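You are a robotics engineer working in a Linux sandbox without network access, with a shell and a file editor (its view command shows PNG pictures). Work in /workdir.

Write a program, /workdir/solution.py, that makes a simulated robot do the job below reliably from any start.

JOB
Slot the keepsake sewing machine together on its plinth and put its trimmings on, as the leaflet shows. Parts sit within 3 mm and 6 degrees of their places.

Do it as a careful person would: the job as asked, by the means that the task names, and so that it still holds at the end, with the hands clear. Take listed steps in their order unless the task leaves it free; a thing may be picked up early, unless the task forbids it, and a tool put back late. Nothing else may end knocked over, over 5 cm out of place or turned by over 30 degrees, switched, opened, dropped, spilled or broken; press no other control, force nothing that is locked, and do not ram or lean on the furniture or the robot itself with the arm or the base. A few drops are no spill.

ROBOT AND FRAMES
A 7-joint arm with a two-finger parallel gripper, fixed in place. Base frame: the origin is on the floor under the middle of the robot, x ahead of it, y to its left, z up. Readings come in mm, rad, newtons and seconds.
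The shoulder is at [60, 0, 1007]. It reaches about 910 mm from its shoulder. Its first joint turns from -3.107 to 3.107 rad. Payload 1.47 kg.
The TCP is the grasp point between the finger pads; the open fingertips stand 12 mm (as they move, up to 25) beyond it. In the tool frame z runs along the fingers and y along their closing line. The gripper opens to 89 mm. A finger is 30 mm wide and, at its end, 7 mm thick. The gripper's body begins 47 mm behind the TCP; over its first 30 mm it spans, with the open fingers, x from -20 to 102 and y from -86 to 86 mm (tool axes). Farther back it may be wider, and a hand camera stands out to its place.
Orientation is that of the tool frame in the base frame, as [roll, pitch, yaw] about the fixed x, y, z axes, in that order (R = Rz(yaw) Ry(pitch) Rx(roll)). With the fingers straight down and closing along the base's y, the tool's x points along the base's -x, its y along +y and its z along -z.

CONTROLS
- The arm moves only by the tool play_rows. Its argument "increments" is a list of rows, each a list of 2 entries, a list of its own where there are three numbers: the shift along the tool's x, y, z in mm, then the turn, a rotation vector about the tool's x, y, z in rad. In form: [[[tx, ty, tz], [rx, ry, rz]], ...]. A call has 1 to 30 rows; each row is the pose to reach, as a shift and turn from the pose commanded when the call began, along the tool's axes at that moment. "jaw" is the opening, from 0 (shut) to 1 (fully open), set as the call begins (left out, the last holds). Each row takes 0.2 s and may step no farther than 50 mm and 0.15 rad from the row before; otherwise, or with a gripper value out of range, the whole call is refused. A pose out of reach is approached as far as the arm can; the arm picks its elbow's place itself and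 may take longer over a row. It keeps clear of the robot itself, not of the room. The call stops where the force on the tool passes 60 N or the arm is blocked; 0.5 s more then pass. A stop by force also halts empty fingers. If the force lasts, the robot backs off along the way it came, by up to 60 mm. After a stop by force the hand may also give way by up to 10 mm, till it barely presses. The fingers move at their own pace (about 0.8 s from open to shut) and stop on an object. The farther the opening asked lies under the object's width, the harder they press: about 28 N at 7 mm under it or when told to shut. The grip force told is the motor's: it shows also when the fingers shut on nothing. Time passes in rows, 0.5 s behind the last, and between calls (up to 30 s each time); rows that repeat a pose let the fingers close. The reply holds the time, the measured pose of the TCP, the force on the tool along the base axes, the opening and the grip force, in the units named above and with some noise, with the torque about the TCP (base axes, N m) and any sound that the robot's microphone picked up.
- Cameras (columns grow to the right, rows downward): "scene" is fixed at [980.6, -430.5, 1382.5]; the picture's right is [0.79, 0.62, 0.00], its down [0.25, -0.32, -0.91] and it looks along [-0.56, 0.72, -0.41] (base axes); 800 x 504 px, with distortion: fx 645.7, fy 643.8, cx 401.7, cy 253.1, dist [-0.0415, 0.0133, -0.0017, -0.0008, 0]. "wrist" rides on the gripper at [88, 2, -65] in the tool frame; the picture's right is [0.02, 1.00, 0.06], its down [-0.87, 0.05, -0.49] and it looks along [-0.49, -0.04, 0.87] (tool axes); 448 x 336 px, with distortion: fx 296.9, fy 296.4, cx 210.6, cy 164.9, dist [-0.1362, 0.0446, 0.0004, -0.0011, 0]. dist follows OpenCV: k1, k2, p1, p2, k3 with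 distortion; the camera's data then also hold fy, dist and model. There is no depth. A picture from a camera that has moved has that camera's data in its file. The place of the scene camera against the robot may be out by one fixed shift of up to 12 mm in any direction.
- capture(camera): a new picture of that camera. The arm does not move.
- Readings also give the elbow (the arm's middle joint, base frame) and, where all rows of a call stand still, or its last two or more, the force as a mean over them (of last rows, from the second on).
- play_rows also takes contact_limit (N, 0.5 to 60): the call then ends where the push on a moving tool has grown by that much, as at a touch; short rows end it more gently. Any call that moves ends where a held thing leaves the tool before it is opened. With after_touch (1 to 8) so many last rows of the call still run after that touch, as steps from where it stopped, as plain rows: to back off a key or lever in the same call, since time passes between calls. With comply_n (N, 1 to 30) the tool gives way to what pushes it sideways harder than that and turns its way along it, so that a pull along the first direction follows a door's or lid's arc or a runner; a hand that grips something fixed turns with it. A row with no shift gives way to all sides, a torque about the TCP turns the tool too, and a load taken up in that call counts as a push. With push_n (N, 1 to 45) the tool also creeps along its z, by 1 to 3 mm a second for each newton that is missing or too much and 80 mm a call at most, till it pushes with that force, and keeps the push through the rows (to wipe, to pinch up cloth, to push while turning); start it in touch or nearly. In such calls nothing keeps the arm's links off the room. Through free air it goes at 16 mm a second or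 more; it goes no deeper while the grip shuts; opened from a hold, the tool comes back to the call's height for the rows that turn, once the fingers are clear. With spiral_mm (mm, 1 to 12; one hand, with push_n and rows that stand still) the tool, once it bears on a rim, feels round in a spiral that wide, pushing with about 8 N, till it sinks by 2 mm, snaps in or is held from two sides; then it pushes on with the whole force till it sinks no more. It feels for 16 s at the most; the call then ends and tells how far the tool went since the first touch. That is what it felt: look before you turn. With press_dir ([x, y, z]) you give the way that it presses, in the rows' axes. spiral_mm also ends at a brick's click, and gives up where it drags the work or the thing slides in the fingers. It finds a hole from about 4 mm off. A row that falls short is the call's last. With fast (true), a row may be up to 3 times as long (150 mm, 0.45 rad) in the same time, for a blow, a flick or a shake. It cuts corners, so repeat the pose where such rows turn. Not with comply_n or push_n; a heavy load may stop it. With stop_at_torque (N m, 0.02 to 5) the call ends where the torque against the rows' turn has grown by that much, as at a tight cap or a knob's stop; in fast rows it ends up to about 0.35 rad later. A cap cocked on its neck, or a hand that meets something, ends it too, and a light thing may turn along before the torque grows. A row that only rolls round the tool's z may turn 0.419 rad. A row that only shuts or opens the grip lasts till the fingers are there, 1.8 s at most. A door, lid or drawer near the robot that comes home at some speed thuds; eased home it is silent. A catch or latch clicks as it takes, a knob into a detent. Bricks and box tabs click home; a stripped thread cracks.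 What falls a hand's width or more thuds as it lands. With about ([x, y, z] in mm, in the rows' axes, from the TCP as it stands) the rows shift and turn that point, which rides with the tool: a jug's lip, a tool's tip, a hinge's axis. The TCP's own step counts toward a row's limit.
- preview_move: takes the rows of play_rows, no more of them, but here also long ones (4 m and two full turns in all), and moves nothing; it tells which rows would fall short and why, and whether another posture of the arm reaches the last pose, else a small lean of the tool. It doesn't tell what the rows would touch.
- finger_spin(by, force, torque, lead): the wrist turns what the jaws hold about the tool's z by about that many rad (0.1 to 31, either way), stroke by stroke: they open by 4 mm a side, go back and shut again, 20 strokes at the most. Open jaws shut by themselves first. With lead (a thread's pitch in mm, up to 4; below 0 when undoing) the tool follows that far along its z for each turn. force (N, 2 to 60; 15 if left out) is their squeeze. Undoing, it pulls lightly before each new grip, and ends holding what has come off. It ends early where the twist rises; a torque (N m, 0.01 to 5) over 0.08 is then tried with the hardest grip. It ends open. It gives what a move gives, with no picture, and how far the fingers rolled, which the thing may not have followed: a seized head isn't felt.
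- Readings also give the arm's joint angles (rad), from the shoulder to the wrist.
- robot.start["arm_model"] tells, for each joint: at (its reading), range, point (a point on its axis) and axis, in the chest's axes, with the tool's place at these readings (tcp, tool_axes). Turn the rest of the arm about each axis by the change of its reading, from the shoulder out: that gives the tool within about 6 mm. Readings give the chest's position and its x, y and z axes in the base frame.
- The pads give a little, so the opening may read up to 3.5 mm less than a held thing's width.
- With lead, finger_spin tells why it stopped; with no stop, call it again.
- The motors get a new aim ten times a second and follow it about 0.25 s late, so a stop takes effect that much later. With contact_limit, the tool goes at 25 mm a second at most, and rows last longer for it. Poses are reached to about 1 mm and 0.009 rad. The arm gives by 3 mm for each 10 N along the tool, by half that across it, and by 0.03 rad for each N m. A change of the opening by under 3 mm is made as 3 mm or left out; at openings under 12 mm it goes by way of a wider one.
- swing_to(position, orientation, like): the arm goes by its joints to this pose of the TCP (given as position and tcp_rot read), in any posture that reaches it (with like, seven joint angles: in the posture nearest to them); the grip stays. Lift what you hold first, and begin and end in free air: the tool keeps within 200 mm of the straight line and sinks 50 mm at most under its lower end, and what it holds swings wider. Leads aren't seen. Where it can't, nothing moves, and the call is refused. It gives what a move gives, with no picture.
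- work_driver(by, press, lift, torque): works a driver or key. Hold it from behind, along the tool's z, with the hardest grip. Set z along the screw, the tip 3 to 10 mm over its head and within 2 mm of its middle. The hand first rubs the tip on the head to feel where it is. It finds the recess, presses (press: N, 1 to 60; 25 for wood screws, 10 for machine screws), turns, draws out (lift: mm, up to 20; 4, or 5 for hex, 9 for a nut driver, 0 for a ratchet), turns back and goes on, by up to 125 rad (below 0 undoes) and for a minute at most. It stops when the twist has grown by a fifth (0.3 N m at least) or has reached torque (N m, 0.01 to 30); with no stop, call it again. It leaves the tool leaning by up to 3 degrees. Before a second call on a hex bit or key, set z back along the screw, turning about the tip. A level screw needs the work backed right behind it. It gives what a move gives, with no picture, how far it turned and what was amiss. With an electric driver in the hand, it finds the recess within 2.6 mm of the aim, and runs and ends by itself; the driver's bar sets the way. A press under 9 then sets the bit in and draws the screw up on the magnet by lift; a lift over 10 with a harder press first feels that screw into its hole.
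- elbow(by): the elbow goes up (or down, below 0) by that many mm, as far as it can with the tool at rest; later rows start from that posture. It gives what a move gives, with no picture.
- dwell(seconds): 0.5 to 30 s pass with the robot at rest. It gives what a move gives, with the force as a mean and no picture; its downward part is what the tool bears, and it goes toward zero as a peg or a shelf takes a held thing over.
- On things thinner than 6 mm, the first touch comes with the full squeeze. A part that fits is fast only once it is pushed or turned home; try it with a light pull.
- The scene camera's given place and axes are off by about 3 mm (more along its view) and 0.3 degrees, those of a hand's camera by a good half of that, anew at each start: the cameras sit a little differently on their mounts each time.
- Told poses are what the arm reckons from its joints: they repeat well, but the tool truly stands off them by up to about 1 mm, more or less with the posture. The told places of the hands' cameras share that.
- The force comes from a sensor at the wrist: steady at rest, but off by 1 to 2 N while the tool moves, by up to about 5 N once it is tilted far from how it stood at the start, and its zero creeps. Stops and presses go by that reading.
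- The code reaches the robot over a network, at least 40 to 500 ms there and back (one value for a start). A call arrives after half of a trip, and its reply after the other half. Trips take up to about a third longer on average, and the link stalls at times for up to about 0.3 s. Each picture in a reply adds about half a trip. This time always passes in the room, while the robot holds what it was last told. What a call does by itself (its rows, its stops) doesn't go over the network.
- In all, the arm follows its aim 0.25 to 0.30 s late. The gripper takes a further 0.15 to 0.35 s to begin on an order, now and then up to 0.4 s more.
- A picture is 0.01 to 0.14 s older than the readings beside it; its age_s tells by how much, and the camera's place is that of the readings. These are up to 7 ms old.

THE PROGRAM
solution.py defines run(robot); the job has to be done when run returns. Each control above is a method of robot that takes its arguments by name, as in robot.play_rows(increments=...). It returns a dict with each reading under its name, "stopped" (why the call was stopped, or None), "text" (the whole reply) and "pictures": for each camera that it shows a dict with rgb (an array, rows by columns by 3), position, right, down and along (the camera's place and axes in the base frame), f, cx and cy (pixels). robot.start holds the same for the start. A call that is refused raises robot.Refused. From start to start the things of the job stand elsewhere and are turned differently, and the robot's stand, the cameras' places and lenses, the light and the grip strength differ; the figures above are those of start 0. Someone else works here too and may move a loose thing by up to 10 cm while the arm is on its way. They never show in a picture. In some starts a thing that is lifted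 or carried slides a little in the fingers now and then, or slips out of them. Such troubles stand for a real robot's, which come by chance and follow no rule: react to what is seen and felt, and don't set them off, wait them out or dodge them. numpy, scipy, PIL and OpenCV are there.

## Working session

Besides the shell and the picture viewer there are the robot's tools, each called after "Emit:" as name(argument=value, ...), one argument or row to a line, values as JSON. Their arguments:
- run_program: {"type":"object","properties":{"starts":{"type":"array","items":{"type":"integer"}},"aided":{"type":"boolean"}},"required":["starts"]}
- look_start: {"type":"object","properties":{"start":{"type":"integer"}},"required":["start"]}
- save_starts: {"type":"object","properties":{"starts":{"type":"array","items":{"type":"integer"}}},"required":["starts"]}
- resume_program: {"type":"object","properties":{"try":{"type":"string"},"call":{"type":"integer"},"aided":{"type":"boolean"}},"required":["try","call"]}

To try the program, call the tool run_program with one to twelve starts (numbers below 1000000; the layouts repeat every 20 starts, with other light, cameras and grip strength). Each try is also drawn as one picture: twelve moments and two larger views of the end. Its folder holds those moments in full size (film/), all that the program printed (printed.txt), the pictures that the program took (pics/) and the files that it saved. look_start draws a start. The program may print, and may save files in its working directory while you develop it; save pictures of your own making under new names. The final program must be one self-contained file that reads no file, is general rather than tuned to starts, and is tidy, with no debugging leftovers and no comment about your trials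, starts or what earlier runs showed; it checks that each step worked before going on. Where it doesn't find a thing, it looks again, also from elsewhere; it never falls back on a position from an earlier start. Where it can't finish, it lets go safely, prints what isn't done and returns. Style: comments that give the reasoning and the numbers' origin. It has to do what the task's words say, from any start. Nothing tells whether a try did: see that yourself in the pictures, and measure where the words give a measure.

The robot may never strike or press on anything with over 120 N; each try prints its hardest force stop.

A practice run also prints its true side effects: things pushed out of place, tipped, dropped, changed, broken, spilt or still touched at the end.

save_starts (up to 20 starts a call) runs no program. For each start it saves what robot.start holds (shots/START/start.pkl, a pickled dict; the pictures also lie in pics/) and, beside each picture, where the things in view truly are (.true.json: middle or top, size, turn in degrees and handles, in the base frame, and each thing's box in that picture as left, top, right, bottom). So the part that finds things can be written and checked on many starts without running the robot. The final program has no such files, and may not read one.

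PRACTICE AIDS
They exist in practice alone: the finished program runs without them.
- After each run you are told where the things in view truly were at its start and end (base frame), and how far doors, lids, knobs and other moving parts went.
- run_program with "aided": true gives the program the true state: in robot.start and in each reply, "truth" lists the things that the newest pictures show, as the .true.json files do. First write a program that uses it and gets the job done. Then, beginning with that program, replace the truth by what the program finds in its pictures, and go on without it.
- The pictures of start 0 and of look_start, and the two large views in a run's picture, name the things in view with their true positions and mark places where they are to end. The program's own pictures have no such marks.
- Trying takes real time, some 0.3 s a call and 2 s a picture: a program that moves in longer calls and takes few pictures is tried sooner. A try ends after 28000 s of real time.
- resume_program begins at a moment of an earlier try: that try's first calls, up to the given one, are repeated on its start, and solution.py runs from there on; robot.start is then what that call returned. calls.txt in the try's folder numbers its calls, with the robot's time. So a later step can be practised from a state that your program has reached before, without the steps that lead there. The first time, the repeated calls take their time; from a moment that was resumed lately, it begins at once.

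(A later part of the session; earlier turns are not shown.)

```bash
cd /workdir && cat src/40_bench.py
```

```text
# ---------------------------------------------- the table and what stands on it

TABLE_HEIGHT = 740.0      # an ordinary table; only the first search begins there
FOUND = 0.22              # support of a true match; bare table or another thing gives under 0.15
SURE = 0.4                # support at which no better match is looked for
HEADROOM = 14.0           # kept over everything on the way
LITTER = 20.0             # height of small things that may stand unnoticed on the table
SHOVE = 115.0             # someone may move a thing by up to 10 cm
LEFTMOST = 1.75           # bearing beyond which the arm meets the robot's own post
TABLE_PLACES = [(-280, 20), (-250, -160), (200, -170), (260, 40)]      # with the plinth, they cover this kit's end of the table
DECK_OVER = np.pi - 0.66  # upside down, the deck rests on one edge and its pins: atan(18 / 23) short of half a turn


def lying(part):
    """The tilts in which a part comes to rest on a flat top."""
    if part.round:
        return [pose(turn=(0, angle, 0)) for angle in (0, np.pi / 2, np.pi)]
    angle = np.pi / 2 if part.kind.slots else DECK_OVER
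    return [pose(turn=(way * angle, 0, 0)) for way in (0, 1, -1)]


def leaning(part):
    """Tilts in steps of about 0.35 rad, for a part that leans on something."""
    return [pose(turn=(0, tilt, 0)) @ upright(yaw=spin) for tilt in np.linspace(0, np.pi, 11)
            for spin in np.linspace(0, 2 * np.pi / len(part.kind.twins), 1 + int(18 * np.sin(tilt) / len(part.kind.twins)), endpoint=False)]


class Bench:
    """Knows where things are, keeps that up to date, and moves the hand about over them."""

    def __init__(self, robot):
        self.robot, self.arm = robot, Arm(robot)
        self.cameras = {name: Camera(picture, name == "wrist") for name, picture in robot.start["pictures"].items()}
        self.level = TABLE_HEIGHT
        self.plinth = Body("plinth", PLINTH, scale=0.96, colour="wood")
        self.stand, self.rest = Body("parts stand", STAND, colour="teal"), Body("rest", REST, scale=0.93, colour="grey")
        self.leaflets, self.bare = [], None   # this kit's leaflet and its neighbour; the map of the bare table
        self.parts = [Part(*step) for step in STEPS]
        self.machine = [self.plinth]          # and the parts that sit in their places

    def things(self, *but):
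        return [thing for thing in [self.plinth, self.stand, self.rest, *self.leaflets, *self.parts]
                if thing.pose is not None and thing not in but]

    def obstacles(self, *but):
        """A plate that has not been found may stand in any of its slots."""
        missing = [part for part in self.parts if part.pose is None]
        return self.things(*but) + [part.at(place) for part in missing for place in self.free_slots(part)]

    def view(self, name, picture):
        return View(self.cameras[name], picture, self.arm.hand(round(self.arm.gap)).at(self.arm.pose))

    def look(self, name="wrist"):
        if name == "wrist":
            self.arm.settle()
        return self.view(name, self.robot.capture(camera=name)["pictures"][name])

    # ......................................................... getting about

    def terrain(self, *but):
        """A function that tells how far points must rise to keep their headroom, also sideways."""
        heights = np.full((800, 800), self.level + LITTER, np.float32)

        def cells(points):
            return tuple((points[:, :2] / CELL + 400.5).astype(int).clip(0, 799).T)

        for thing in self.obstacles(*but):
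            skin = thing.skin()
            np.maximum.at(heights, cells(skin), skin[:, 2])
        heights = cv2.dilate(heights, cv2.getStructuringElement(cv2.MORPH_ELLIPSE, (9, 9))) + HEADROOM
        return lambda points: (heights[cells(points)] - points[:, 2]).max()

    def wall_room(self, points):
        """How far the points keep in front of the leaflet's back, some 8 mm behind which the wall begins."""
        return min((leaflet.scale * leaflet.high[1] - apply(inv(leaflet.pose), points)[:, 1].max()
                    for leaflet in self.leaflets[:1]), default=np.inf)

    def allowed(self, hand, points):
        """The nearest pose that is within reach and keeps the points (tool frame) off the wall."""
        lack = HEADROOM - self.wall_room(apply(hand, points))
        return self.arm.within_reach(pose(-lack * self.leaflets[0].pose[:3, 1]) @ hand if lack > 0 else hand, 40)

    def way(self, target, turn, points, rise, low):
        """Poses that lead over the terrain to the target, with that turn about the vertical."""
        start = self.arm.pose
        course = [start] + [self.allowed(place, points) for place in self.arm.course(start, target, 10, turn, 0.06)]
        needed = np.array([place[2, 3] + rise(apply(place, points)) for place in course])
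        lowest = min(start[2, 3], target[2, 3]) if low else [place[2, 3] for place in course]
        needed = np.maximum(ndimage.maximum_filter1d(needed, 3), lowest)
        needed[[0, -1]] = np.maximum(needed[[0, -1]], (start[2, 3], target[2, 3]))
        needed = np.minimum(np.maximum.accumulate(needed), np.maximum.accumulate(needed[::-1])[::-1])
        return [raised(place, height - place[2, 3]) for place, height in zip(course, needed)]

    def aloft(self, hand):
        """The hand turned as it is, with its middle above the leaflet's height and half way from the robot to the wall."""
        middle = apply(hand, (0, 0, -130))
        return pose(apply(upright(*self.arm.shoulder[:2], self.level, min(self.arm.bearing(middle), LEFTMOST)), (380, 0, 420)) - middle) @ hand

    def travel(self, target, load=None):
        """Take the hand, and the part in it, to the target or as low over it as is free all round.

        A part is never carried higher than need be.  The hand turns the long way round where the joints call for it.
        """
        arm, rise = self.arm, self.terrain(load)
        points = arm.skin(round(arm.gap))
        if load:
            points = np.vstack([points, apply(inv(arm.pose), load.skin())])

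        def cross(end, most_overrun=np.inf):
            turn = wrap(yaw_of(end) - yaw_of(arm.pose))
            way = self.way(end, turn, points, rise, bool(load))
            if arm.overrun(way):
                way = min([way] + [self.way(end, turn + extra, points, rise, bool(load)) for extra in (-2 * np.pi, 2 * np.pi)], key=arm.overrun)
            there = False
            with suppress(OutOfReach):
                if arm.overrun(way) < most_overrun:
                    arm.go(way, 20 if load else 35)
                    there = True
            arm.lift_elbow(not load and rise(apply(arm.pose, points)) < -70)
            return there

        if (cross(target, 0.4) or cross(target, 0.1)) and (load or not arm.flipped):
            return
        # Only another posture helps.  The change may swing the hand by 200 mm, so it is made high up.
        cross(self.aloft(arm.pose))
        if rise(apply(arm.pose, points)) < -70:
            arm.swing(self.aloft(target), self.allowed(target, points))
        if not cross(target):
            raise OutOfReach("the arm fell short")

    def viewpoint(self, point, heading, distance, lean=0.0):
        """The hand's pose that sets its camera on the point, from `heading` off the arm's bearing."""
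        hand = hand_pose((0, 0, 0), self.arm.bearing(point) + heading, lean)
        hand[:3, 3] = point - apply(hand @ self.arm.mount, (0, -0.1 * distance, distance))      # above the fingers in the picture
        return hand

    def hidden(self, thing, hand):
        """The share of a thing that others hide from the camera, with the hand at that pose."""
        skin, eye = thing.skin(max(6, round(thing.radius / 8))), (hand @ self.arm.mount)[:3, 3]
        screens = [self.arm.hand(round(self.arm.gap)).at(hand), *self.things(thing)]
        return np.any([screen.hides(skin, eye, -0.3) for screen in screens], axis=0).mean()

    def look_from(self, place):
        with suppress(OutOfReach):       # a picture from nearby will do
            self.travel(place)
        return self.look()

    def look_round(self, thing, count, distance=200):
        """Pictures of a thing from the free sides on which least of it is hidden."""
        arm, rise, options = self.arm, self.terrain(), []
        points = arm.skin(round(arm.gap))
        for heading, lean in itertools.product(np.linspace(-2.5, 2.5, 11), (0.45, 0.1, -0.25, -0.6)):
            hand = self.viewpoint(thing.middle, heading, distance, lean)
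            aim = unit((hand @ arm.mount)[:3, 3] - thing.middle)
            hand = self.allowed(pose(aim * max(0, rise(apply(hand, points)))) @ hand, points)
            hand = raised(hand, max(0, rise(apply(hand, points))))
            if (angles := arm.joints_for(hand)) is not None:
                eye = (hand @ arm.mount)[:3, 3]
                side = unit(eye - thing.middle)
                # A thing leaves the picture 0.4 rad off the aim; flat views show the table poorly.
                cost = 3 * self.hidden(thing, hand) + norm(eye - thing.middle) / 150 + 10 * max(0, norm(side - aim) - 0.2) + 2 * max(0, 0.75 - side[2])
                options.append((cost + arm.strain(hand), hand, side, angles[6]))
        views = []
        for _ in range(count):
            _, hand, side, _ = min(options, key=lambda option: option[0] + 0.12 * abs(option[3] - arm.state["joint angles"][6]))
            views.append(self.look_from(hand))
            options = [(cost + 4 * max(0, 0.7 - norm(other - side)), place, other, roll) for cost, place, other, roll in options]
        return views

    def overviews(self, *places):
        """Pictures from high up of places on the table, given as (x, y) from the middle of the leaflet's foot."""
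        patches = [Body("patch", STAND, self.leaflets[0].frame(x, y, BOARD / 2), 0.6) for x, y in places]
        return [self.look_round(patch, 1, 360)[0] for patch in patches]

    # ......................................................... the first look

    def survey(self):
        """Find everything, and measure the kit's scale, the table's height and the cameras' errors."""
        plinth, wrist, scene = self.plinth, self.cameras["wrist"], self.cameras["scene"]
        views = self.find_plinth()
        # Seen from all sides, the plinth shows up the camera's error.  At 260 mm the fingers clear the stand's plates.
        close = [self.viewpoint(plinth.middle, heading, 260, lean) for heading, lean in ((2.2, 0), (0.8, -0.4), (-0.8, -0.4), (-2.2, 0))]
        views += [self.look_from(raised(hand, max(0, self.level + 150 - hand[2, 3]))) for hand in close]
        views += self.overviews(*TABLE_PLACES[1:])
        for reach in (10, 4):
            refine([plinth], views, [], UNSURE, 0.03, {wrist: (2, 2, 3, 0.004, 0.004, 0.004)}, reach)
        plinth.pose = upright(*plinth.pose[:3, 3], yaw_of(plinth.pose))
        self.level = plinth.lowest
        self.find_leaflets(views)
        self.map_table(views)
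        for thing in [self.stand, *self.parts]:
            thing.scale = plinth.scale
        self.find_stand(views)
        self.find_standing([*self.parts, self.rest], views)
        # The sides are alike.  The nearer one goes first, since the hand may have to lean over its slot for the other.
        sides = [part for part in self.things() if part.solids is SIDE]
        for side, place in zip(sides, sorted((side.pose for side in sides), key=lambda place: self.arm.radius(place[:3, 3]))):
            side.pose = place

        overview = self.look("scene")
        shifts = np.array(list(itertools.product(np.arange(-20, 21, 2), np.arange(-20, 21, 2), [0]))) @ overview.pose[:3, :3].T
        scene.fix = pose((plinth.middle - best_shift(plinth, [overview], shifts, 4)[1].middle) @ overview.pose[:3, :3])
        refine(self.things(*self.leaflets, self.rest), [overview], [], FIXED, 0, {scene: (5, 5, 10, 0.006, 0.006, 0.006)})

    def find_plinth(self):
        """Sweep the camera over each place where the first pictures show wood, till plinth and leaflet are seen."""
        arm, plinth, top = self.arm, self.plinth, [TABLE_HEIGHT + BOARD]
        first = [self.view(*picture) for picture in self.robot.start["pictures"].items()]
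        for spot, heading in itertools.product(blobs(plinth, first, [], arm.shoulder, 800, top, 3), (2.0, -2.0)):
            bearings = np.minimum(arm.bearing(spot) + np.array([0.65, 0.25, -0.15, -0.55]), LEFTMOST)
            arc_points = [apply(upright(*arm.shoulder[:2], TABLE_HEIGHT, bearing), (530, 0, 0)) for bearing in bearings]      # at mid reach
            views = [self.look_from(self.viewpoint(point, heading, 400)) for point in arc_points]
            found, share = search(plinth, views, [], blobs(plinth, views, [], spot, 400, top, 2), ONE_WAY, UNSURE)
            if share > 1.5 * FOUND:
                plinth.pose, self.level = found.pose, found.lowest
                self.find_leaflets(views)
                if self.leaflets:
                    return views
        raise Setback("the plinth and its leaflet are nowhere to be seen")

    def find_leaflets(self, views):
        """The leaflet marks out the table and the wall, and serves as a white card."""
        if leaflet := find_leaflet(views, self.level, self.plinth.middle, self.arm.bearing(self.plinth.middle)):
            # Another kit's leaflet stands roughly in line on its left, from where the table between them ends.
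            gap = leaflet.point([[(x, 60, 0) for x in np.arange(-250, -420, -CELL)]])
            bare = ndimage.median_filter(overhead(views, "table", gap)[0].max(axis=0)[0], 3) > 0.5
            end = -250 - CELL * np.cumprod(bare).sum()
            self.leaflets = [leaflet, Body("leaflet", LEAFLET, leaflet.frame(end - 215, -15, 0), 1.1)]
            paper = paper_tint(leaflet, views)
            for camera in self.cameras.values():
                camera.paper = paper

    def find_stand(self, views):
        """The teal sides give the grey stand away, and tell its back."""
        stand, others = self.stand, self.things()
        spots = blobs(stand, views, others, self.plinth.middle, 500, [self.level + 60], 2)
        found, share = search(stand, views, others, spots, ONE_WAY, FLAT, self.level, 85)
        if share > FOUND:
            teal = min(apply(inv(found.pose), spots), key=norm)
            stand.pose = self.rested(found) @ TWO_WAYS[int(teal[1] < 0)]

    def map_table(self, views):
        points = grid((*self.plinth.middle[:2], self.level), 480)
        self.bare = points, overhead(views, "table", points)[0].max(axis=0) > 0.7

    def table_share(self, spots, width=75):
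        """How much of a square round each spot is table, bare or with things on it."""
        points, bare = self.bare
        table = ndimage.distance_transform_edt(ndimage.distance_transform_edt(~bare) < 7) >= 7       # closes bites of a small part's size
        for board in {self.plinth, self.stand} & {*self.things()}:
            table |= board.surrounds(points.reshape(-1, 3), 10).reshape(table.shape)
        column, row = np.rint((spots - points[0, 0])[:, :2] / CELL).astype(int).clip(0, len(bare) - 1).T
        return ndimage.uniform_filter(ndimage.binary_fill_holes(table).astype(float), round(width / CELL))[row, column]

    def credit(self, found, share):
        """A match's support, halved over the table's border, where corners of other things mimic parts."""
        return share and share * (1 if self.table_share(found.skin(), CELL).mean() > 0.7 else 0.5)

    def free_slots(self, part):
        places = [self.stand.frame(*slot) @ way for slot in part.kind.slots for way in TWO_WAYS if self.stand.pose is not None]
        return [place for place in places if all(norm(other.pose[:3, 3] - place[:3, 3]) > 20 for other in self.things(part))]

    def standing_matches(self, thing, views):
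        """Matches for a plate in the stand's slots, or for a small thing on the table, the likeliest first."""
        others = self.things()
        if thing is not self.rest and thing.kind.slots:
            yield best_fit([thing.at(place) for place in self.free_slots(thing)], views, others, FLAT)
            return
        spots = blobs(thing, views, others, self.plinth.middle, 450, [self.level + 15], 60)
        # A part may stand at the table's edge; for the rest, that grey edge itself would pass.
        for spot in spots[self.table_share(spots) > (0.6 if thing is self.rest else 0.1)][:16]:
            if thing is self.rest:            # it lies on either side, and has a size of its own
                yield search(thing, views, others, [spot], [np.eye(4), ON_EDGE], FLAT, self.level, growth=0.08)
            elif thing.solids is DECK:        # it may lean on the rest
                yield search(thing, views, others, [spot], ONE_WAY, FREE)
            else:
                yield search(thing, views, others, [spot], ONE_WAY, FLAT, self.level)

    def find_standing(self, things, views):
        for thing in sorted(things, key=lambda thing: thing.colour == "silver"):       # the rest's end would pass for the thimble
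            best, most = None, FOUND
            for found, share in self.standing_matches(thing, views):
                if (credit := self.credit(found, share)) > most:
                    best, most = found, credit
                if most > SURE:
                    break
            if best:
                thing.pose, thing.scale = self.rested(best), best.scale

    # ......................................................... keeping track

    def rested(self, thing):
        """The thing's pose, laid true where it all but lies flat on the table or a board."""
        axis = np.abs(thing.pose[2, :3]).argmax()
        turn = np.cross(thing.pose[:3, axis] * np.sign(thing.pose[2, axis]), UP)
        if norm(turn) > (0.15 if thing.round else 0.05):
            return thing.pose
        flat = thing.at(about(thing.middle, turn) @ thing.pose)
        gap = min((level - flat.lowest for level in (self.level, self.plinth.pose[2, 3])), key=abs)
        return raised(flat.pose, gap) if abs(gap) < 2.5 else thing.pose

    def track(self, thing, views):
        """Correct a thing's pose from new pictures; False if it is not there."""
        tries = [([0], FLAT if tilt_of(thing.pose) < 0.03 else FREE)]
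        if thing in self.parts and thing.kind.slots:       # a plate can be knocked aslant in its slot
            tries.append(([-0.06, 0.06, -0.12, 0.12], (2, 2, 1, 0.03, 0.06, 0.02)))
        for angles, leeway in tries:
            guesses = [thing.at(thing.pose @ pose(turn=(angle, 0, 0))) for angle in angles]
            found, share = best_fit(guesses, views, self.things(thing), leeway)
            if share > FOUND:
                thing.pose = found.pose if leeway is FLAT else self.rested(found)
                return True
        return False

    def track_machine(self, views):
        """The plinth is loose and gives way a little at each part; False if it is not there."""
        twins, others = [body.at(body.pose) for body in self.machine], self.things(*self.machine)
        refine(twins, views, others, (5, 5, 0.3, 0, 0, 0.1), reach=10)
        there = support(twins, views, others) > FOUND
        if there:
            self.move_machine(twins[0].pose)
        return there

    def move_machine(self, place):
        motion = place @ inv(self.plinth.pose)
        for body in self.machine:
            body.pose = motion @ body.pose

    def find_machine(self, views):
        """Look for the plinth and what is on it, as one thing, round where it was."""
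        plinth, others = self.plinth, self.things(*self.machine)
        solids = PLINTH + [solid.moved(upright(*part.seat)) for part in self.machine[1:] for solid in part.solids]
        whole = Body("machine", solids, plinth.pose, plinth.scale)
        found, share = search(whole, views, others, [whole.middle], ONE_WAY, FLAT, self.level, SHOVE)
        if share < FOUND:
            raise Setback("the plinth is nowhere to be seen")
        self.move_machine(found.pose)

    def track_stand(self, views):
        """Follow the stand, and the plates in it, also if it has been shoved."""
        stand, before = self.stand, self.stand.pose
        plates = [thing for thing in self.things(stand) if tilt_of(thing.pose) < 0.15 and stand.distance(thing.skin()).min() < -3]
        if not self.track(stand, views):
            found, share = search(stand, views, self.things(stand, *plates), [stand.middle], ONE_WAY, FLAT, self.level, SHOVE)
            if share > FOUND:
                stand.pose = self.rested(found) @ TWO_WAYS[int(found.pose[:3, 0] @ before[:3, 0] < 0)]
        for plate in plates:
            plate.pose = stand.pose @ inv(before) @ plate.pose

    def take_stock(self):
        """After a surprise: look over the whole table again.  Returns the pictures."""
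        self.arm.set_gap(WIDEST)
        views = self.overviews(*TABLE_PLACES) + self.look_round(self.plinth, 2, 330)
        self.map_table(views)
        if not self.track_machine(views):
            self.find_machine(views)
        if self.stand.pose is None:
            self.find_stand(views)
        else:
            self.track_stand(views)
        loose = [thing for thing in [*self.parts, self.rest] if thing not in self.machine]
        for thing in loose:
            if thing.pose is not None and not self.track(thing, views):
                thing.pose = None
        self.find_standing([thing for thing in loose if thing.pose is None], views)
        return views

    def clearings(self, part):
        """Bare places on the table; first those that are roomy, near the part and within easy reach."""
        points, bare = self.bare
        bare = bare.copy()
        for thing in self.things(part):
            for height in (8, 40):
                bare[bare] = thing.distance(points[bare] + height * UP) > 2
        room = ndimage.distance_transform_edt(np.pad(bare, 1))[1:-1, 1:-1] * CELL
        merit = np.minimum(room, part.radius + 45) - 0.03 * norm(points - part.middle, axis=2) - 0.1 * abs(self.arm.radius(points) - 500)
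        for _ in range(6):
            spot = points.reshape(-1, 3)[merit.argmax()]
            merit[norm(points - spot, axis=2) < 40] = -np.inf
            yield spot

    def identify(self, part, views, centre):
        """The best match for a part that lies anyhow round a place: (the part there, its support)."""
        others, top = self.things(part), self.plinth.pose[2, 3]

        def merit(found, share):
            if not share:
                return 0
            gaps = [found.lowest - self.level] + [other.distance(found.skin()).min() for other in others if other not in self.leaflets]
            return self.credit(found, share) * (gaps[0] > -4 and min(gaps) < 4)       # it neither floats nor sinks into the table

        best, most = best_fit([part.at(place) for place in [self.plinth.frame(*part.seat), *self.free_slots(part)]], views, others, FLAT)
        spots = blobs(part, views, others, centre, 100, self.level + np.arange(5, 130, 8), 12)
        for (tilts, level), spot in itertools.product([(lying(part), self.level), (lying(part), top), (leaning(part), None)],
                                                      spots[self.table_share(spots, 30) > 0.3][:3]):
            if most < 1.2 * SURE:
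                found, share = search(part, views, others, [spot], tilts, FREE, level)
                best, most = max((best, most), (found, merit(found, share)), key=lambda match: match[1])
        return best, most

    def hunt(self, part, near, overviews):
        """Look closely for a part at the places given, then wherever the overviews show its colour.  Returns the pictures of it."""
        spots, best = [np.r_[spot[:2], self.level + BOARD] for spot in near], (FOUND, None, None)
        if overviews:
            coloured = blobs(part, overviews, self.things(part), self.plinth.middle, 480, self.level + np.arange(5, 130, 12), 40)
            rise = self.terrain(*self.leaflets)
            coloured = [spot for spot in coloured[self.table_share(coloured) > 0.1] if rise(spot[None]) > -part.radius][:6]
            spots += sorted(coloured, key=lambda spot: norm(spot - spots[-1]))
        while spots and best[0] < 0.8 * SURE:
            part.pose = pose(spots[0])            # to be kept clear of meanwhile
            views = self.look_round(part, 3, 190 + part.radius)
            found, share = self.identify(part, views, spots[0])
            best = max(best, (share, found, views), key=lambda match: match[0])
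            spots = [spot for spot in spots if norm((spot - spots[0])[:2]) > 50]
        part.pose = best[1] and self.rested(best[1])
        if part.pose is None:
            raise Setback(f"the {part.name} is nowhere to be seen")
        return best[2]
```

```bash
cd /workdir && cat src/50_job.py
```

```text
# ------------------------------------------------------------- choosing a grip

# Where on the pads a pinch may lie: across them, back from their tip, and what that costs in mm of
# clearance.  A flat part on the table is only reached by the tip or, leaning, by a corner.
CONTACTS = [(0, 7, 0), (0, 4, 0.6), (9, 6, 0.6), (-9, 6, 0.6), (11, 4, 2.5), (-11, 4, 2.5), (0, 1.4, 4), (13, 1.7, 5), (-13, 1.7, 5)]
MOST_LEAN = 1.2               # beyond this the hand's body meets the table
STROKE = 35.0                 # of a nudge: enough to make room for a finger
HEADINGS = np.arange(-8, 8) * np.pi / 8
BACK_OFF = upright(z=-40)     # the straight run along the fingers before a grip and after letting go

Grip = namedtuple("Grip", "cost pose width opening")      # pose: the closed hand's, in the part's frame
Target = namedtuple("Target", "base poses entry")         # poses of the part, in the frame of the base


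def lean_of(hand):
    return np.pi - tilt_of(hand)


def grips_of(part, *ends):
    """The ways to hold a part without leaning too far at either end of its way (each a list of poses), cheapest first."""
    grips, ups = [], [np.array(places)[:, 2, :3] for places in ends]
    for rank, (x, z, way, width) in enumerate(part.kind.pinches):
        width *= part.scale
        for flip, angle in itertools.product((0,) if part.round else (0, np.pi), np.arange(-19, 21) * np.pi / 20):
            hand = pose(part.scale * np.array([x, 0, z])) @ way @ hand_pose((0, 0, 0), flip, angle)
            lean = max(np.arccos((-up @ hand[:3, 2]).max().clip(-1, 1)) for up in ups)
            for (across, back, cost), (play, tight) in itertools.product(CONTACTS, ((10, 0), (6, 0.5))):
                opening = max(13, round(width + play))       # under 12 mm the jaws go by way of a wider opening
                if lean < MOST_LEAN and opening < WIDEST:
                    grips.append(Grip(0.7 * rank + cost + tight + 2 * lean, hand @ upright(-across, 0, back - fingertip(width)), width, opening))
    return sorted(grips, key=lambda grip: grip.cost)


class Planner:
    """Rates hand poses among the things as they stand now, in mm of clearance less penalties."""

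    def __init__(self, bench, part):
        self.bench, self.arm, self.part, self.others = bench, bench.arm, part, bench.obstacles(part)

    def room(self, hand, gap):
        """Clearance up to 4 mm; away from the fingertips, where the model is rougher, more is asked for."""
        skin = self.arm.skin(gap)
        points, doubt = apply(hand, skin), np.clip((fingertip(gap) - skin[:, 2]) / 30, 1, 2.5)
        room = min(4, ((points[:, 2] - self.bench.level) / doubt).min(), self.bench.wall_room(points) / 2.5)
        for thing in self.others:
            if room > 0 and (near := thing.surrounds(points, 10)).any():
                room = min(room, (thing.distance(points[near]) / doubt[near]).min())
        return room

    def rate(self, place, grip, entry, to_beat):
        """How good the grip is with the part at that place; -inf if it is impossible or no better than `to_beat`."""
        hand, closed = place @ grip.pose, round(grip.width)
        if lean_of(hand) > MOST_LEAN or self.arm.slack(hand) < 0:
            return -np.inf
        score = 4
        for step, gap in [(hand, closed)] + [(hand @ upright(z=-back), grip.opening) for back in (0, 20, 40)] + [
                (raised(hand, entry + 8), closed), (raised(hand, 60), closed), (raised(hand @ BACK_OFF, 40), grip.opening)]:
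            score = min(score, self.room(step, gap))
            if score <= max(0, to_beat):
                return -np.inf
        skin, eye = self.part.at(place).skin(6), (hand @ BACK_OFF @ self.arm.mount)[:3, 3]
        hidden = np.any([thing.hides(skin, eye, -0.3) for thing in self.others], axis=0).mean()
        return score - 2 * max(0, hidden - 0.3) - max(self.arm.strain(hand), self.arm.strain(raised(hand @ BACK_OFF, 30)))

    def best_place(self, places, grip, entry, to_beat, heading):
        """The best of the places for this grip, with a liking for a hand that leans least and stays near `heading`."""
        best, hands = (-np.inf, None), [place @ grip.pose for place in places]
        leans = np.array([lean_of(hand) for hand in hands])
        costs = 2 * (leans - leans.min()) + [0.15 * abs(wrap(yaw_of(hand) - heading)) for hand in hands]
        for i in np.argsort(costs):
            score = self.rate(places[i], grip, entry, max(to_beat, best[0]) + costs[i]) - costs[i]
            if score > best[0]:
                best = (score, places[i])
        return best

    def stopover(self):
        """A place on the table, and the headings for a part lying there at which the hand can lean far over its top."""
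        reaching = hand_pose((0, -25, 35), np.pi / 2, -1)
        options = []
        for spot in self.bench.clearings(self.part):
            ease = {yaw: self.room(hand, 70) - self.arm.strain(hand) for yaw in HEADINGS for hand in [upright(*spot, yaw) @ reaching]}
            options.append((spot, [yaw for yaw in HEADINGS if ease[yaw] > 3.5]))
        spot, yaws = max(options, key=lambda option: min(len(option[1]), 4))
        return Body("table", REST, pose(spot)), yaws or HEADINGS

    def stroke(self, way):
        """Where the shut fingers can come down beside the part to push it that way, or None."""
        part, skin = self.part, self.arm.skin(0)
        leans = [(0, 0, 0), (0, -0.4, 0), (0, 0.3, 0), (0.4, 0, 0), (-0.4, 0, 0)]
        for aside, lean, yaw in itertools.product((0, 6, -6, 12, -12), leans, HEADINGS):
            hand = upright(yaw=yaw) @ pose(turn=lean) @ FINGERS_DOWN @ upright(z=-fingertip(0))
            hand = pose(part.middle + aside * np.cross(UP, way)) @ hand
            hand = raised(hand, max(part.middle[2] - 3, part.lowest + 1.2) - apply(hand, skin)[:, 2].min())
            if self.room(hand, 0) < 1 or self.arm.strain(hand) > 1:
                continue
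            reach = max((back for back in range(0, 110, 3) if part.distance(apply(hand, skin) - back * way).min() < 1), default=-1)
            start = pose(-(reach + 5) * way) @ hand
            if reach >= 0 and min(self.room(pose(shift) @ start, 0) for shift in (0 * UP, 25 * UP, 50 * UP, STROKE / 2 * way, STROKE * way)) >= 1:
                return start
        return None

    def nudge(self):
        """How to push a hemmed-in part into the open, and not off the table: (the hand's pose at the start, the way), or None."""
        part, skin = self.part, self.part.skin()
        fences = [other for other in self.others if other.skin(6)[:, 2].max() > part.lowest + 2]

        def freedom(way):
            gaps = [min(fence.distance(skin + step * way).min() for fence in fences) for step in np.linspace(5, STROKE - 5, 5)]
            return min(gaps[-1], 20) + 3 * min(0, *gaps) + 60 * (self.bench.table_share(part.middle + [2 * STROKE * way])[0] - 1)

        for way in sorted((upright(yaw=heading)[:3, 0] for heading in HEADINGS), key=freedom, reverse=True):
            if freedom(way) > -10 and (start := self.stroke(way)) is not None:
                return start, way
        return None

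    def transfer(self, target):
        """The grip that suits best both where the part lies and at the target: (grip, the part's pose for it), or None."""
        part, alone = self.part, self.part.at(np.eye(4))
        if part.round and 0.1 < tilt_of(part.pose) < 3:          # count its spin from where its x axis is level
            part.pose = part.pose @ upright(yaw=np.arctan2(-part.pose[2, 0], part.pose[2, 1]))
        sources = [part.pose @ twin for twin in part.kind.twins]
        goals = [target.base.pose @ place for place in target.poses]
        best, plan = -np.inf, None
        for grip in grips_of(part, sources, goals):
            if 3.7 - grip.cost < best:
                break
            if alone.distance(apply(grip.pose, self.arm.skin(grip.opening))).min() < 1.5:
                continue
            here, source = self.best_place(sources, grip, 12, best + grip.cost, yaw_of(self.arm.pose))
            if source is not None:
                there, _ = self.best_place(goals, grip, target.entry, best + grip.cost, yaw_of(source @ grip.pose))
                if min(here, there) - grip.cost > best:
                    best, plan = min(here, there) - grip.cost, (grip, source)
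        return plan


# --------------------------------------------------------------------- the job

# The lead-ins catch a part from about a millimetre off, so tries this far apart leave no gap.
PECKS = [(0, 0)] + [radius * np.array([np.cos(angle), np.sin(angle)]) for radius, count in ((1.1, 8), (2.3, 12))
                    for angle in 5 * np.arange(count) * 2 * np.pi / count]


class Job:
    def __init__(self, robot):
        self.bench = Bench(robot)
        self.arm = self.bench.arm
        self.held = None          # pose of the part in the hand, in the tool frame

    def targets(self, part):
        """The part's seat, then stopovers from which it can be taken anew, the handiest first."""
        bench, plinth = self.bench, self.bench.plinth
        targets = [Target(plinth, [inv(plinth.pose) @ plinth.frame(*part.seat) @ twin for twin in part.kind.twins], part.entry)]
        if slots := bench.free_slots(part):
            targets.append(Target(bench.stand, [inv(bench.stand.pose) @ place for place in slots], 12))
        # Set down on its edge, a plate drops flat; another part drops onto its foot from a small tilt.
        tilts = (np.pi / 2, 1.0, 0.3) if part.kind.slots else (0, 0.5, np.pi / 2, np.pi) if part.round else (0, 0.5, 0.8, 1.1, DECK_OVER)
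        spot, handy = Planner(bench, part).stopover()
        for tilt in tilts:
            yaws = handy if part.kind.slots or tilt > 1.2 else HEADINGS
            tilted = [part.at(upright(yaw=yaw) @ pose(turn=(tilt, 0, 0)) @ way) for yaw in yaws for way in TWO_WAYS]
            targets.append(Target(spot, [pose(-np.r_[twin.middle[:2], twin.lowest]) @ twin.pose for twin in tilted], 0))
        return targets

    def pick(self, part, grip):
        arm, bench = self.arm, self.bench
        ready = part.pose @ grip.pose @ BACK_OFF
        # A plate is edge on from above, so there is a picture from beside it, too; more if the part will be hidden.
        if bench.hidden(part, ready) > 0.6:
            views = bench.look_round(part, 2)
        else:
            views = [bench.look_from(ready @ upright(0, 50 * np.sign(ready[:3, 1] @ (arm.shoulder - ready[:3, 3])), -30))]
        arm.set_gap(grip.opening)
        bench.travel(ready)
        arm.go([ready], 15)
        views.append(bench.look())
        seen = views[-1].sees(part.skin(6), bench.things(part)).mean() > 0.5
        if not bench.track(part, views) or seen and support([part], views[-1:], bench.things(part)) < FOUND / 2:
            raise Setback(f"the {part.name} is not where it was")
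        hand = part.pose @ grip.pose
        # Heights are known to about 2 mm.  So the fingers come in 4 mm over the ground, and feel for it if they are to graze it.
        clearance = apply(hand, arm.skin(round(grip.width)))[:, 2].min() - part.lowest
        above = raised(hand, np.clip(4 - clearance, 0, 3))
        arm.go([above @ upright(z=-28)], 8)
        if arm.feel(above, hand[:3, 2], 5) > 2.5 / np.cos(lean_of(hand)):
            raise Setback(f"the fingers met something beside the {part.name}")
        if clearance < 4:
            arm.feel(raised(hand, -5 if clearance < 1.2 else 0), UP, 3)
        arm.set_gap(0)
        # The pads give, so the opening may read up to 3.5 mm short.
        if not max(2, grip.width - 4) < arm.gap < grip.width + 2.5:
            raise Setback(f"the fingers missed the {part.name}")
        # Closing squares the part to the pads and centres it between them.
        held = inv(arm.pose) @ part.pose
        self.held = about((0, 0, 18), np.cross((held @ grip.pose)[:3, 1], (0, 1, 0))) @ held
        self.held[1, 3] -= apply(self.held @ grip.pose, (0, 0, 18))[1]
        arm.go([raised(arm.pose, 16)], 5)

    def nudge(self, part):
        """Push a part that no grip reaches a little way with the shut fingers."""
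        arm, plan = self.arm, Planner(self.bench, part).nudge()
        if not plan:
            raise Setback(f"the fingers cannot get at the {part.name}")
        start, way = plan
        arm.set_gap(0)
        self.bench.travel(raised(start, 50))
        arm.feel(start, UP, 3)
        arm.feel(pose(STROKE * way) @ arm.pose, way, 4)
        arm.go([pose(-3 * way) @ arm.pose, pose(50 * UP - 3 * way) @ arm.pose], 8)
        arm.set_gap(WIDEST / 2)
        self.bench.hunt(part, [part.middle + STROKE * way], [])

    def check_hold(self, part, views):
        """See whether the part has slid down between the pads or, if it is a plate, swung round them."""
        hand, others = self.arm.pose, self.bench.things(part)
        part.pose = hand @ self.held
        if self.arm.gap < 1.5:
            raise Setback(f"the {part.name} has slipped out")
        level = unit(np.cross(hand[:3, 1], UP))
        axes = np.array([level, hand[:3, 1], np.cross(level, hand[:3, 1])]).T
        _, share = best_fit([part.at(part.pose)], views, others, (0.15, 0.1, 0.15, 0, 0.001, 0), axes=axes, reach=4)
        stretches = np.split(np.array([(x, 0, z) for z in np.arange(-24, 3, 1.5) for x in (-1, 0, 1)]) @ axes.T, 6)
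        # A plate is edge on to the hand's camera, so its slide gains little support.  More is asked of a swing,
        # and the more the smaller the part, since its few edges can fit by chance.
        slide = [0], (0.15, 0.1, 2, 0, 0.001, 0), 0.02
        swing = np.arange(-10, 11) / 20, (0.5, 0.1, 2, 0, 0.02, 0), 2.5 / part.radius
        for angles, leeway, gain in [slide] if part.round else [slide, swing]:
            turned = [part.at(hand @ about((0, 0, 15), (0, angle, 0)) @ inv(hand) @ part.pose) for angle in angles]
            guesses = sorted((best_shift(twin, views, shifts, 2) for twin in turned for shifts in stretches), key=lambda guess: -guess[0])
            moved, better = best_fit([part.at(part.pose)] + [guess for _, guess in guesses[:4]], views, others, leeway, axes=axes)
            if better > max(FOUND, share + gain) and norm((moved.pose - part.pose)[:3, 3]) > 1.8:
                share, self.held = better - gain, inv(hand) @ moved.pose
        part.pose = hand @ self.held

    def take_aim(self, part, base):
        """Look at the part in the hand, and at the machine or stand under it."""
        bench = self.bench
        views = [bench.look(), bench.look("scene")]
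        self.check_hold(part, views)
        if base is bench.plinth and not bench.track_machine(views[:1]):
            bench.find_machine(views)
        elif base is bench.stand:
            bench.track_stand(views[:1])

    def bring(self, part, grip, target):
        """Carry the part to just over the target; returns the pose that it is to have there in the base's frame, or None."""
        arm, base = self.arm, target.base
        for _ in range(3):
            part.pose = arm.pose @ self.held
            goals = [base.pose @ place for place in target.poses]
            _, goal = Planner(self.bench, part).best_place(goals, grip, target.entry, -np.inf, yaw_of(arm.pose))
            if goal is None:
                break
            place = inv(base.pose) @ goal
            self.bench.travel(raised(goal, target.entry + 25) @ inv(self.held), part)
            self.take_aim(part, base)
            if norm((base.pose @ place - goal)[:3, 3]) < 6:
                return place
        return None

    def press(self, home):
        """Push for as long as the part sinks; returns how far above `home` the hand ends."""
        height = np.inf
        while True:
            self.arm.feel(raised(home, -4), UP, 10)       # the arm gives by 3 mm under 10 N
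            before, height = height, self.arm.pose[2, 3] - home[2, 3]
            if height < 1.2 or height > before - 0.4:
                return height

    def insert(self, part, target, place):
        """Lower the part by feel; where it bears too early, try again a little aside.  True once it is down."""
        arm, heights = self.arm, []

        def home(aside):
            hand = target.base.pose @ place @ inv(self.held)
            return pose(apply(upright(yaw=yaw_of(hand)), (*aside, 0))) @ hand

        for aside in PECKS:
            # The last move before the picture goes down, as the next will: that takes up the joints' play.
            arm.go([raised(home(aside), target.entry + lift) for lift in (12, 7)], 5)
            self.take_aim(part, target.base)
            arm.go([raised(home(aside), target.entry + 4)], 3)
            height = self.press(home(aside))
            # A part that slid unseen is home where the deepest tries end alike; the more tries, the more slide is believed.
            alike = abs(height - min(heights, default=np.inf)) < 0.5 and height < min(4.5 + 0.4 * len(heights), target.entry - 3)
            if height < 2 or alike or not target.entry:
                return True
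            heights.append(height)
            arm.go([raised(arm.pose, max(5, target.entry + 5 - height))], 4)
        return False

    def let_go(self, opening):
        self.held = None
        self.arm.set_gap(opening)
        with suppress(OutOfReach):
            self.arm.go([self.arm.pose @ BACK_OFF], 8)

    def withdraw(self):
        """After a setback: set down what is still in the hand, and get the hand clear."""
        arm = self.arm
        with suppress(Setback):
            if self.held is not None and arm.gap > 1.5 and "left the tool" not in arm.state["text"]:
                arm.feel(raised(arm.pose, self.bench.level - arm.pose[2, 3]), UP, 4)
        with suppress(Setback):
            self.let_go(max(14, arm.gap + 6))
            arm.go([arm.within_reach(raised(arm.pose, max(0, self.bench.level + 180 - arm.pose[2, 3])), 0)], 25)

    def sits(self, part, views):
        """Whether the pictures show the part in its place, well within the 3 mm and 6 degrees that are allowed."""
        bench = self.bench
        bench.track_machine(views)
        seated = part.at(bench.plinth.frame(*part.seat))
        rock = 0.03       # a plate's play in its slot
        guesses = [part.at(raised(seated.pose, height) @ pose(turn=(angle, 0, 0))) for height in (0, 4, 8) for angle in (0, -rock, rock)]
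        found, share = best_fit(guesses, views, bench.things(part), (1, 1, 1, rock, rock, 0.003))
        there = share > FOUND and norm(found.middle - seated.middle) < 2.2 and tilt_of(found.pose) < 0.07
        if there:
            part.pose = seated.pose
        return there

    def move_part(self, part):
        """One go at a part: to its seat if a grip allows, else to a stopover.  True if it then sits."""
        bench, planner, targets = self.bench, Planner(self.bench, part), self.targets(part)
        while not (plan := planner.transfer(targets[0])):
            targets.pop(0)
            if not targets:
                self.nudge(part)
                return False
        grip, part.pose = plan
        self.pick(part, grip)
        for target in targets:
            with suppress(OutOfReach):
                place = self.bring(part, grip, target)
                if place is not None and self.insert(part, target, place):
                    break
        else:
            raise Setback(f"there is no place to put the {part.name} down")
        part.pose = target.base.pose @ place
        self.let_go(grip.opening)
        if target.base is not bench.plinth:
            bench.hunt(part, [part.middle], [])
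            return False
        if self.sits(part, [bench.look(), bench.look("scene")]) or self.sits(part, bench.look_round(part, 2)):
            return True
        raise Setback(f"the {part.name} does not sit right")

    def fit(self, part):
        """Bring a part to its place, looking for it anew after each setback."""
        bench, surprised = self.bench, part.pose is None
        last_seen = bench.plinth.point(part.seat[:3])
        for _ in range(12):
            try:
                if surprised:
                    part.pose = None
                    overviews = bench.take_stock()
                    close = bench.hunt(part, [last_seen] if part.pose is None else [part.middle, last_seen], overviews)
                    surprised = False
                    if norm((part.pose - bench.plinth.frame(*part.seat))[:2, 3]) < 3 and self.sits(part, close):
                        break
                if self.move_part(part):
                    break
            except Setback as setback:
                print(f"Looking again: {setback}.")
                surprised = True
                if part.pose is not None:
                    last_seen = part.middle if self.held is None else part.at(self.arm.pose @ self.held).middle
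                self.withdraw()
        else:
            raise Setback(f"the {part.name} could not be put in its place")
        bench.machine.append(part)

    def inspect(self):
        """A last look all round.  A part that has been knocked off since is fitted again, unless others rest on it."""
        bench = self.bench
        views = bench.look_round(bench.plinth, 4, 280)
        if not bench.track_machine(views):
            bench.find_machine(views)
        for part in bench.parts:
            if not self.sits(part, views) and not self.sits(part, bench.look_round(part, 3)):
                bench.machine.remove(part)
                if any(other.seat[2] > part.seat[2] and part.distance(other.skin()).min() < 1 for other in bench.parts):
                    raise Setback(f"the {part.name} no longer sits right, and other parts rest on it")
                part.pose = None
                self.fit(part)


def run(robot):
    job = Job(robot)
    bench = job.bench
    try:
        bench.survey()
        for part in bench.parts:
            job.fit(part)
        job.inspect()
    except Setback as setback:
        missing = [part.name for part in bench.parts if part not in bench.machine]
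        print(f"Stopped: {setback}.  Not done: {', '.join(missing)}.")
    with suppress(Setback):
        bench.travel(job.arm.home)
```

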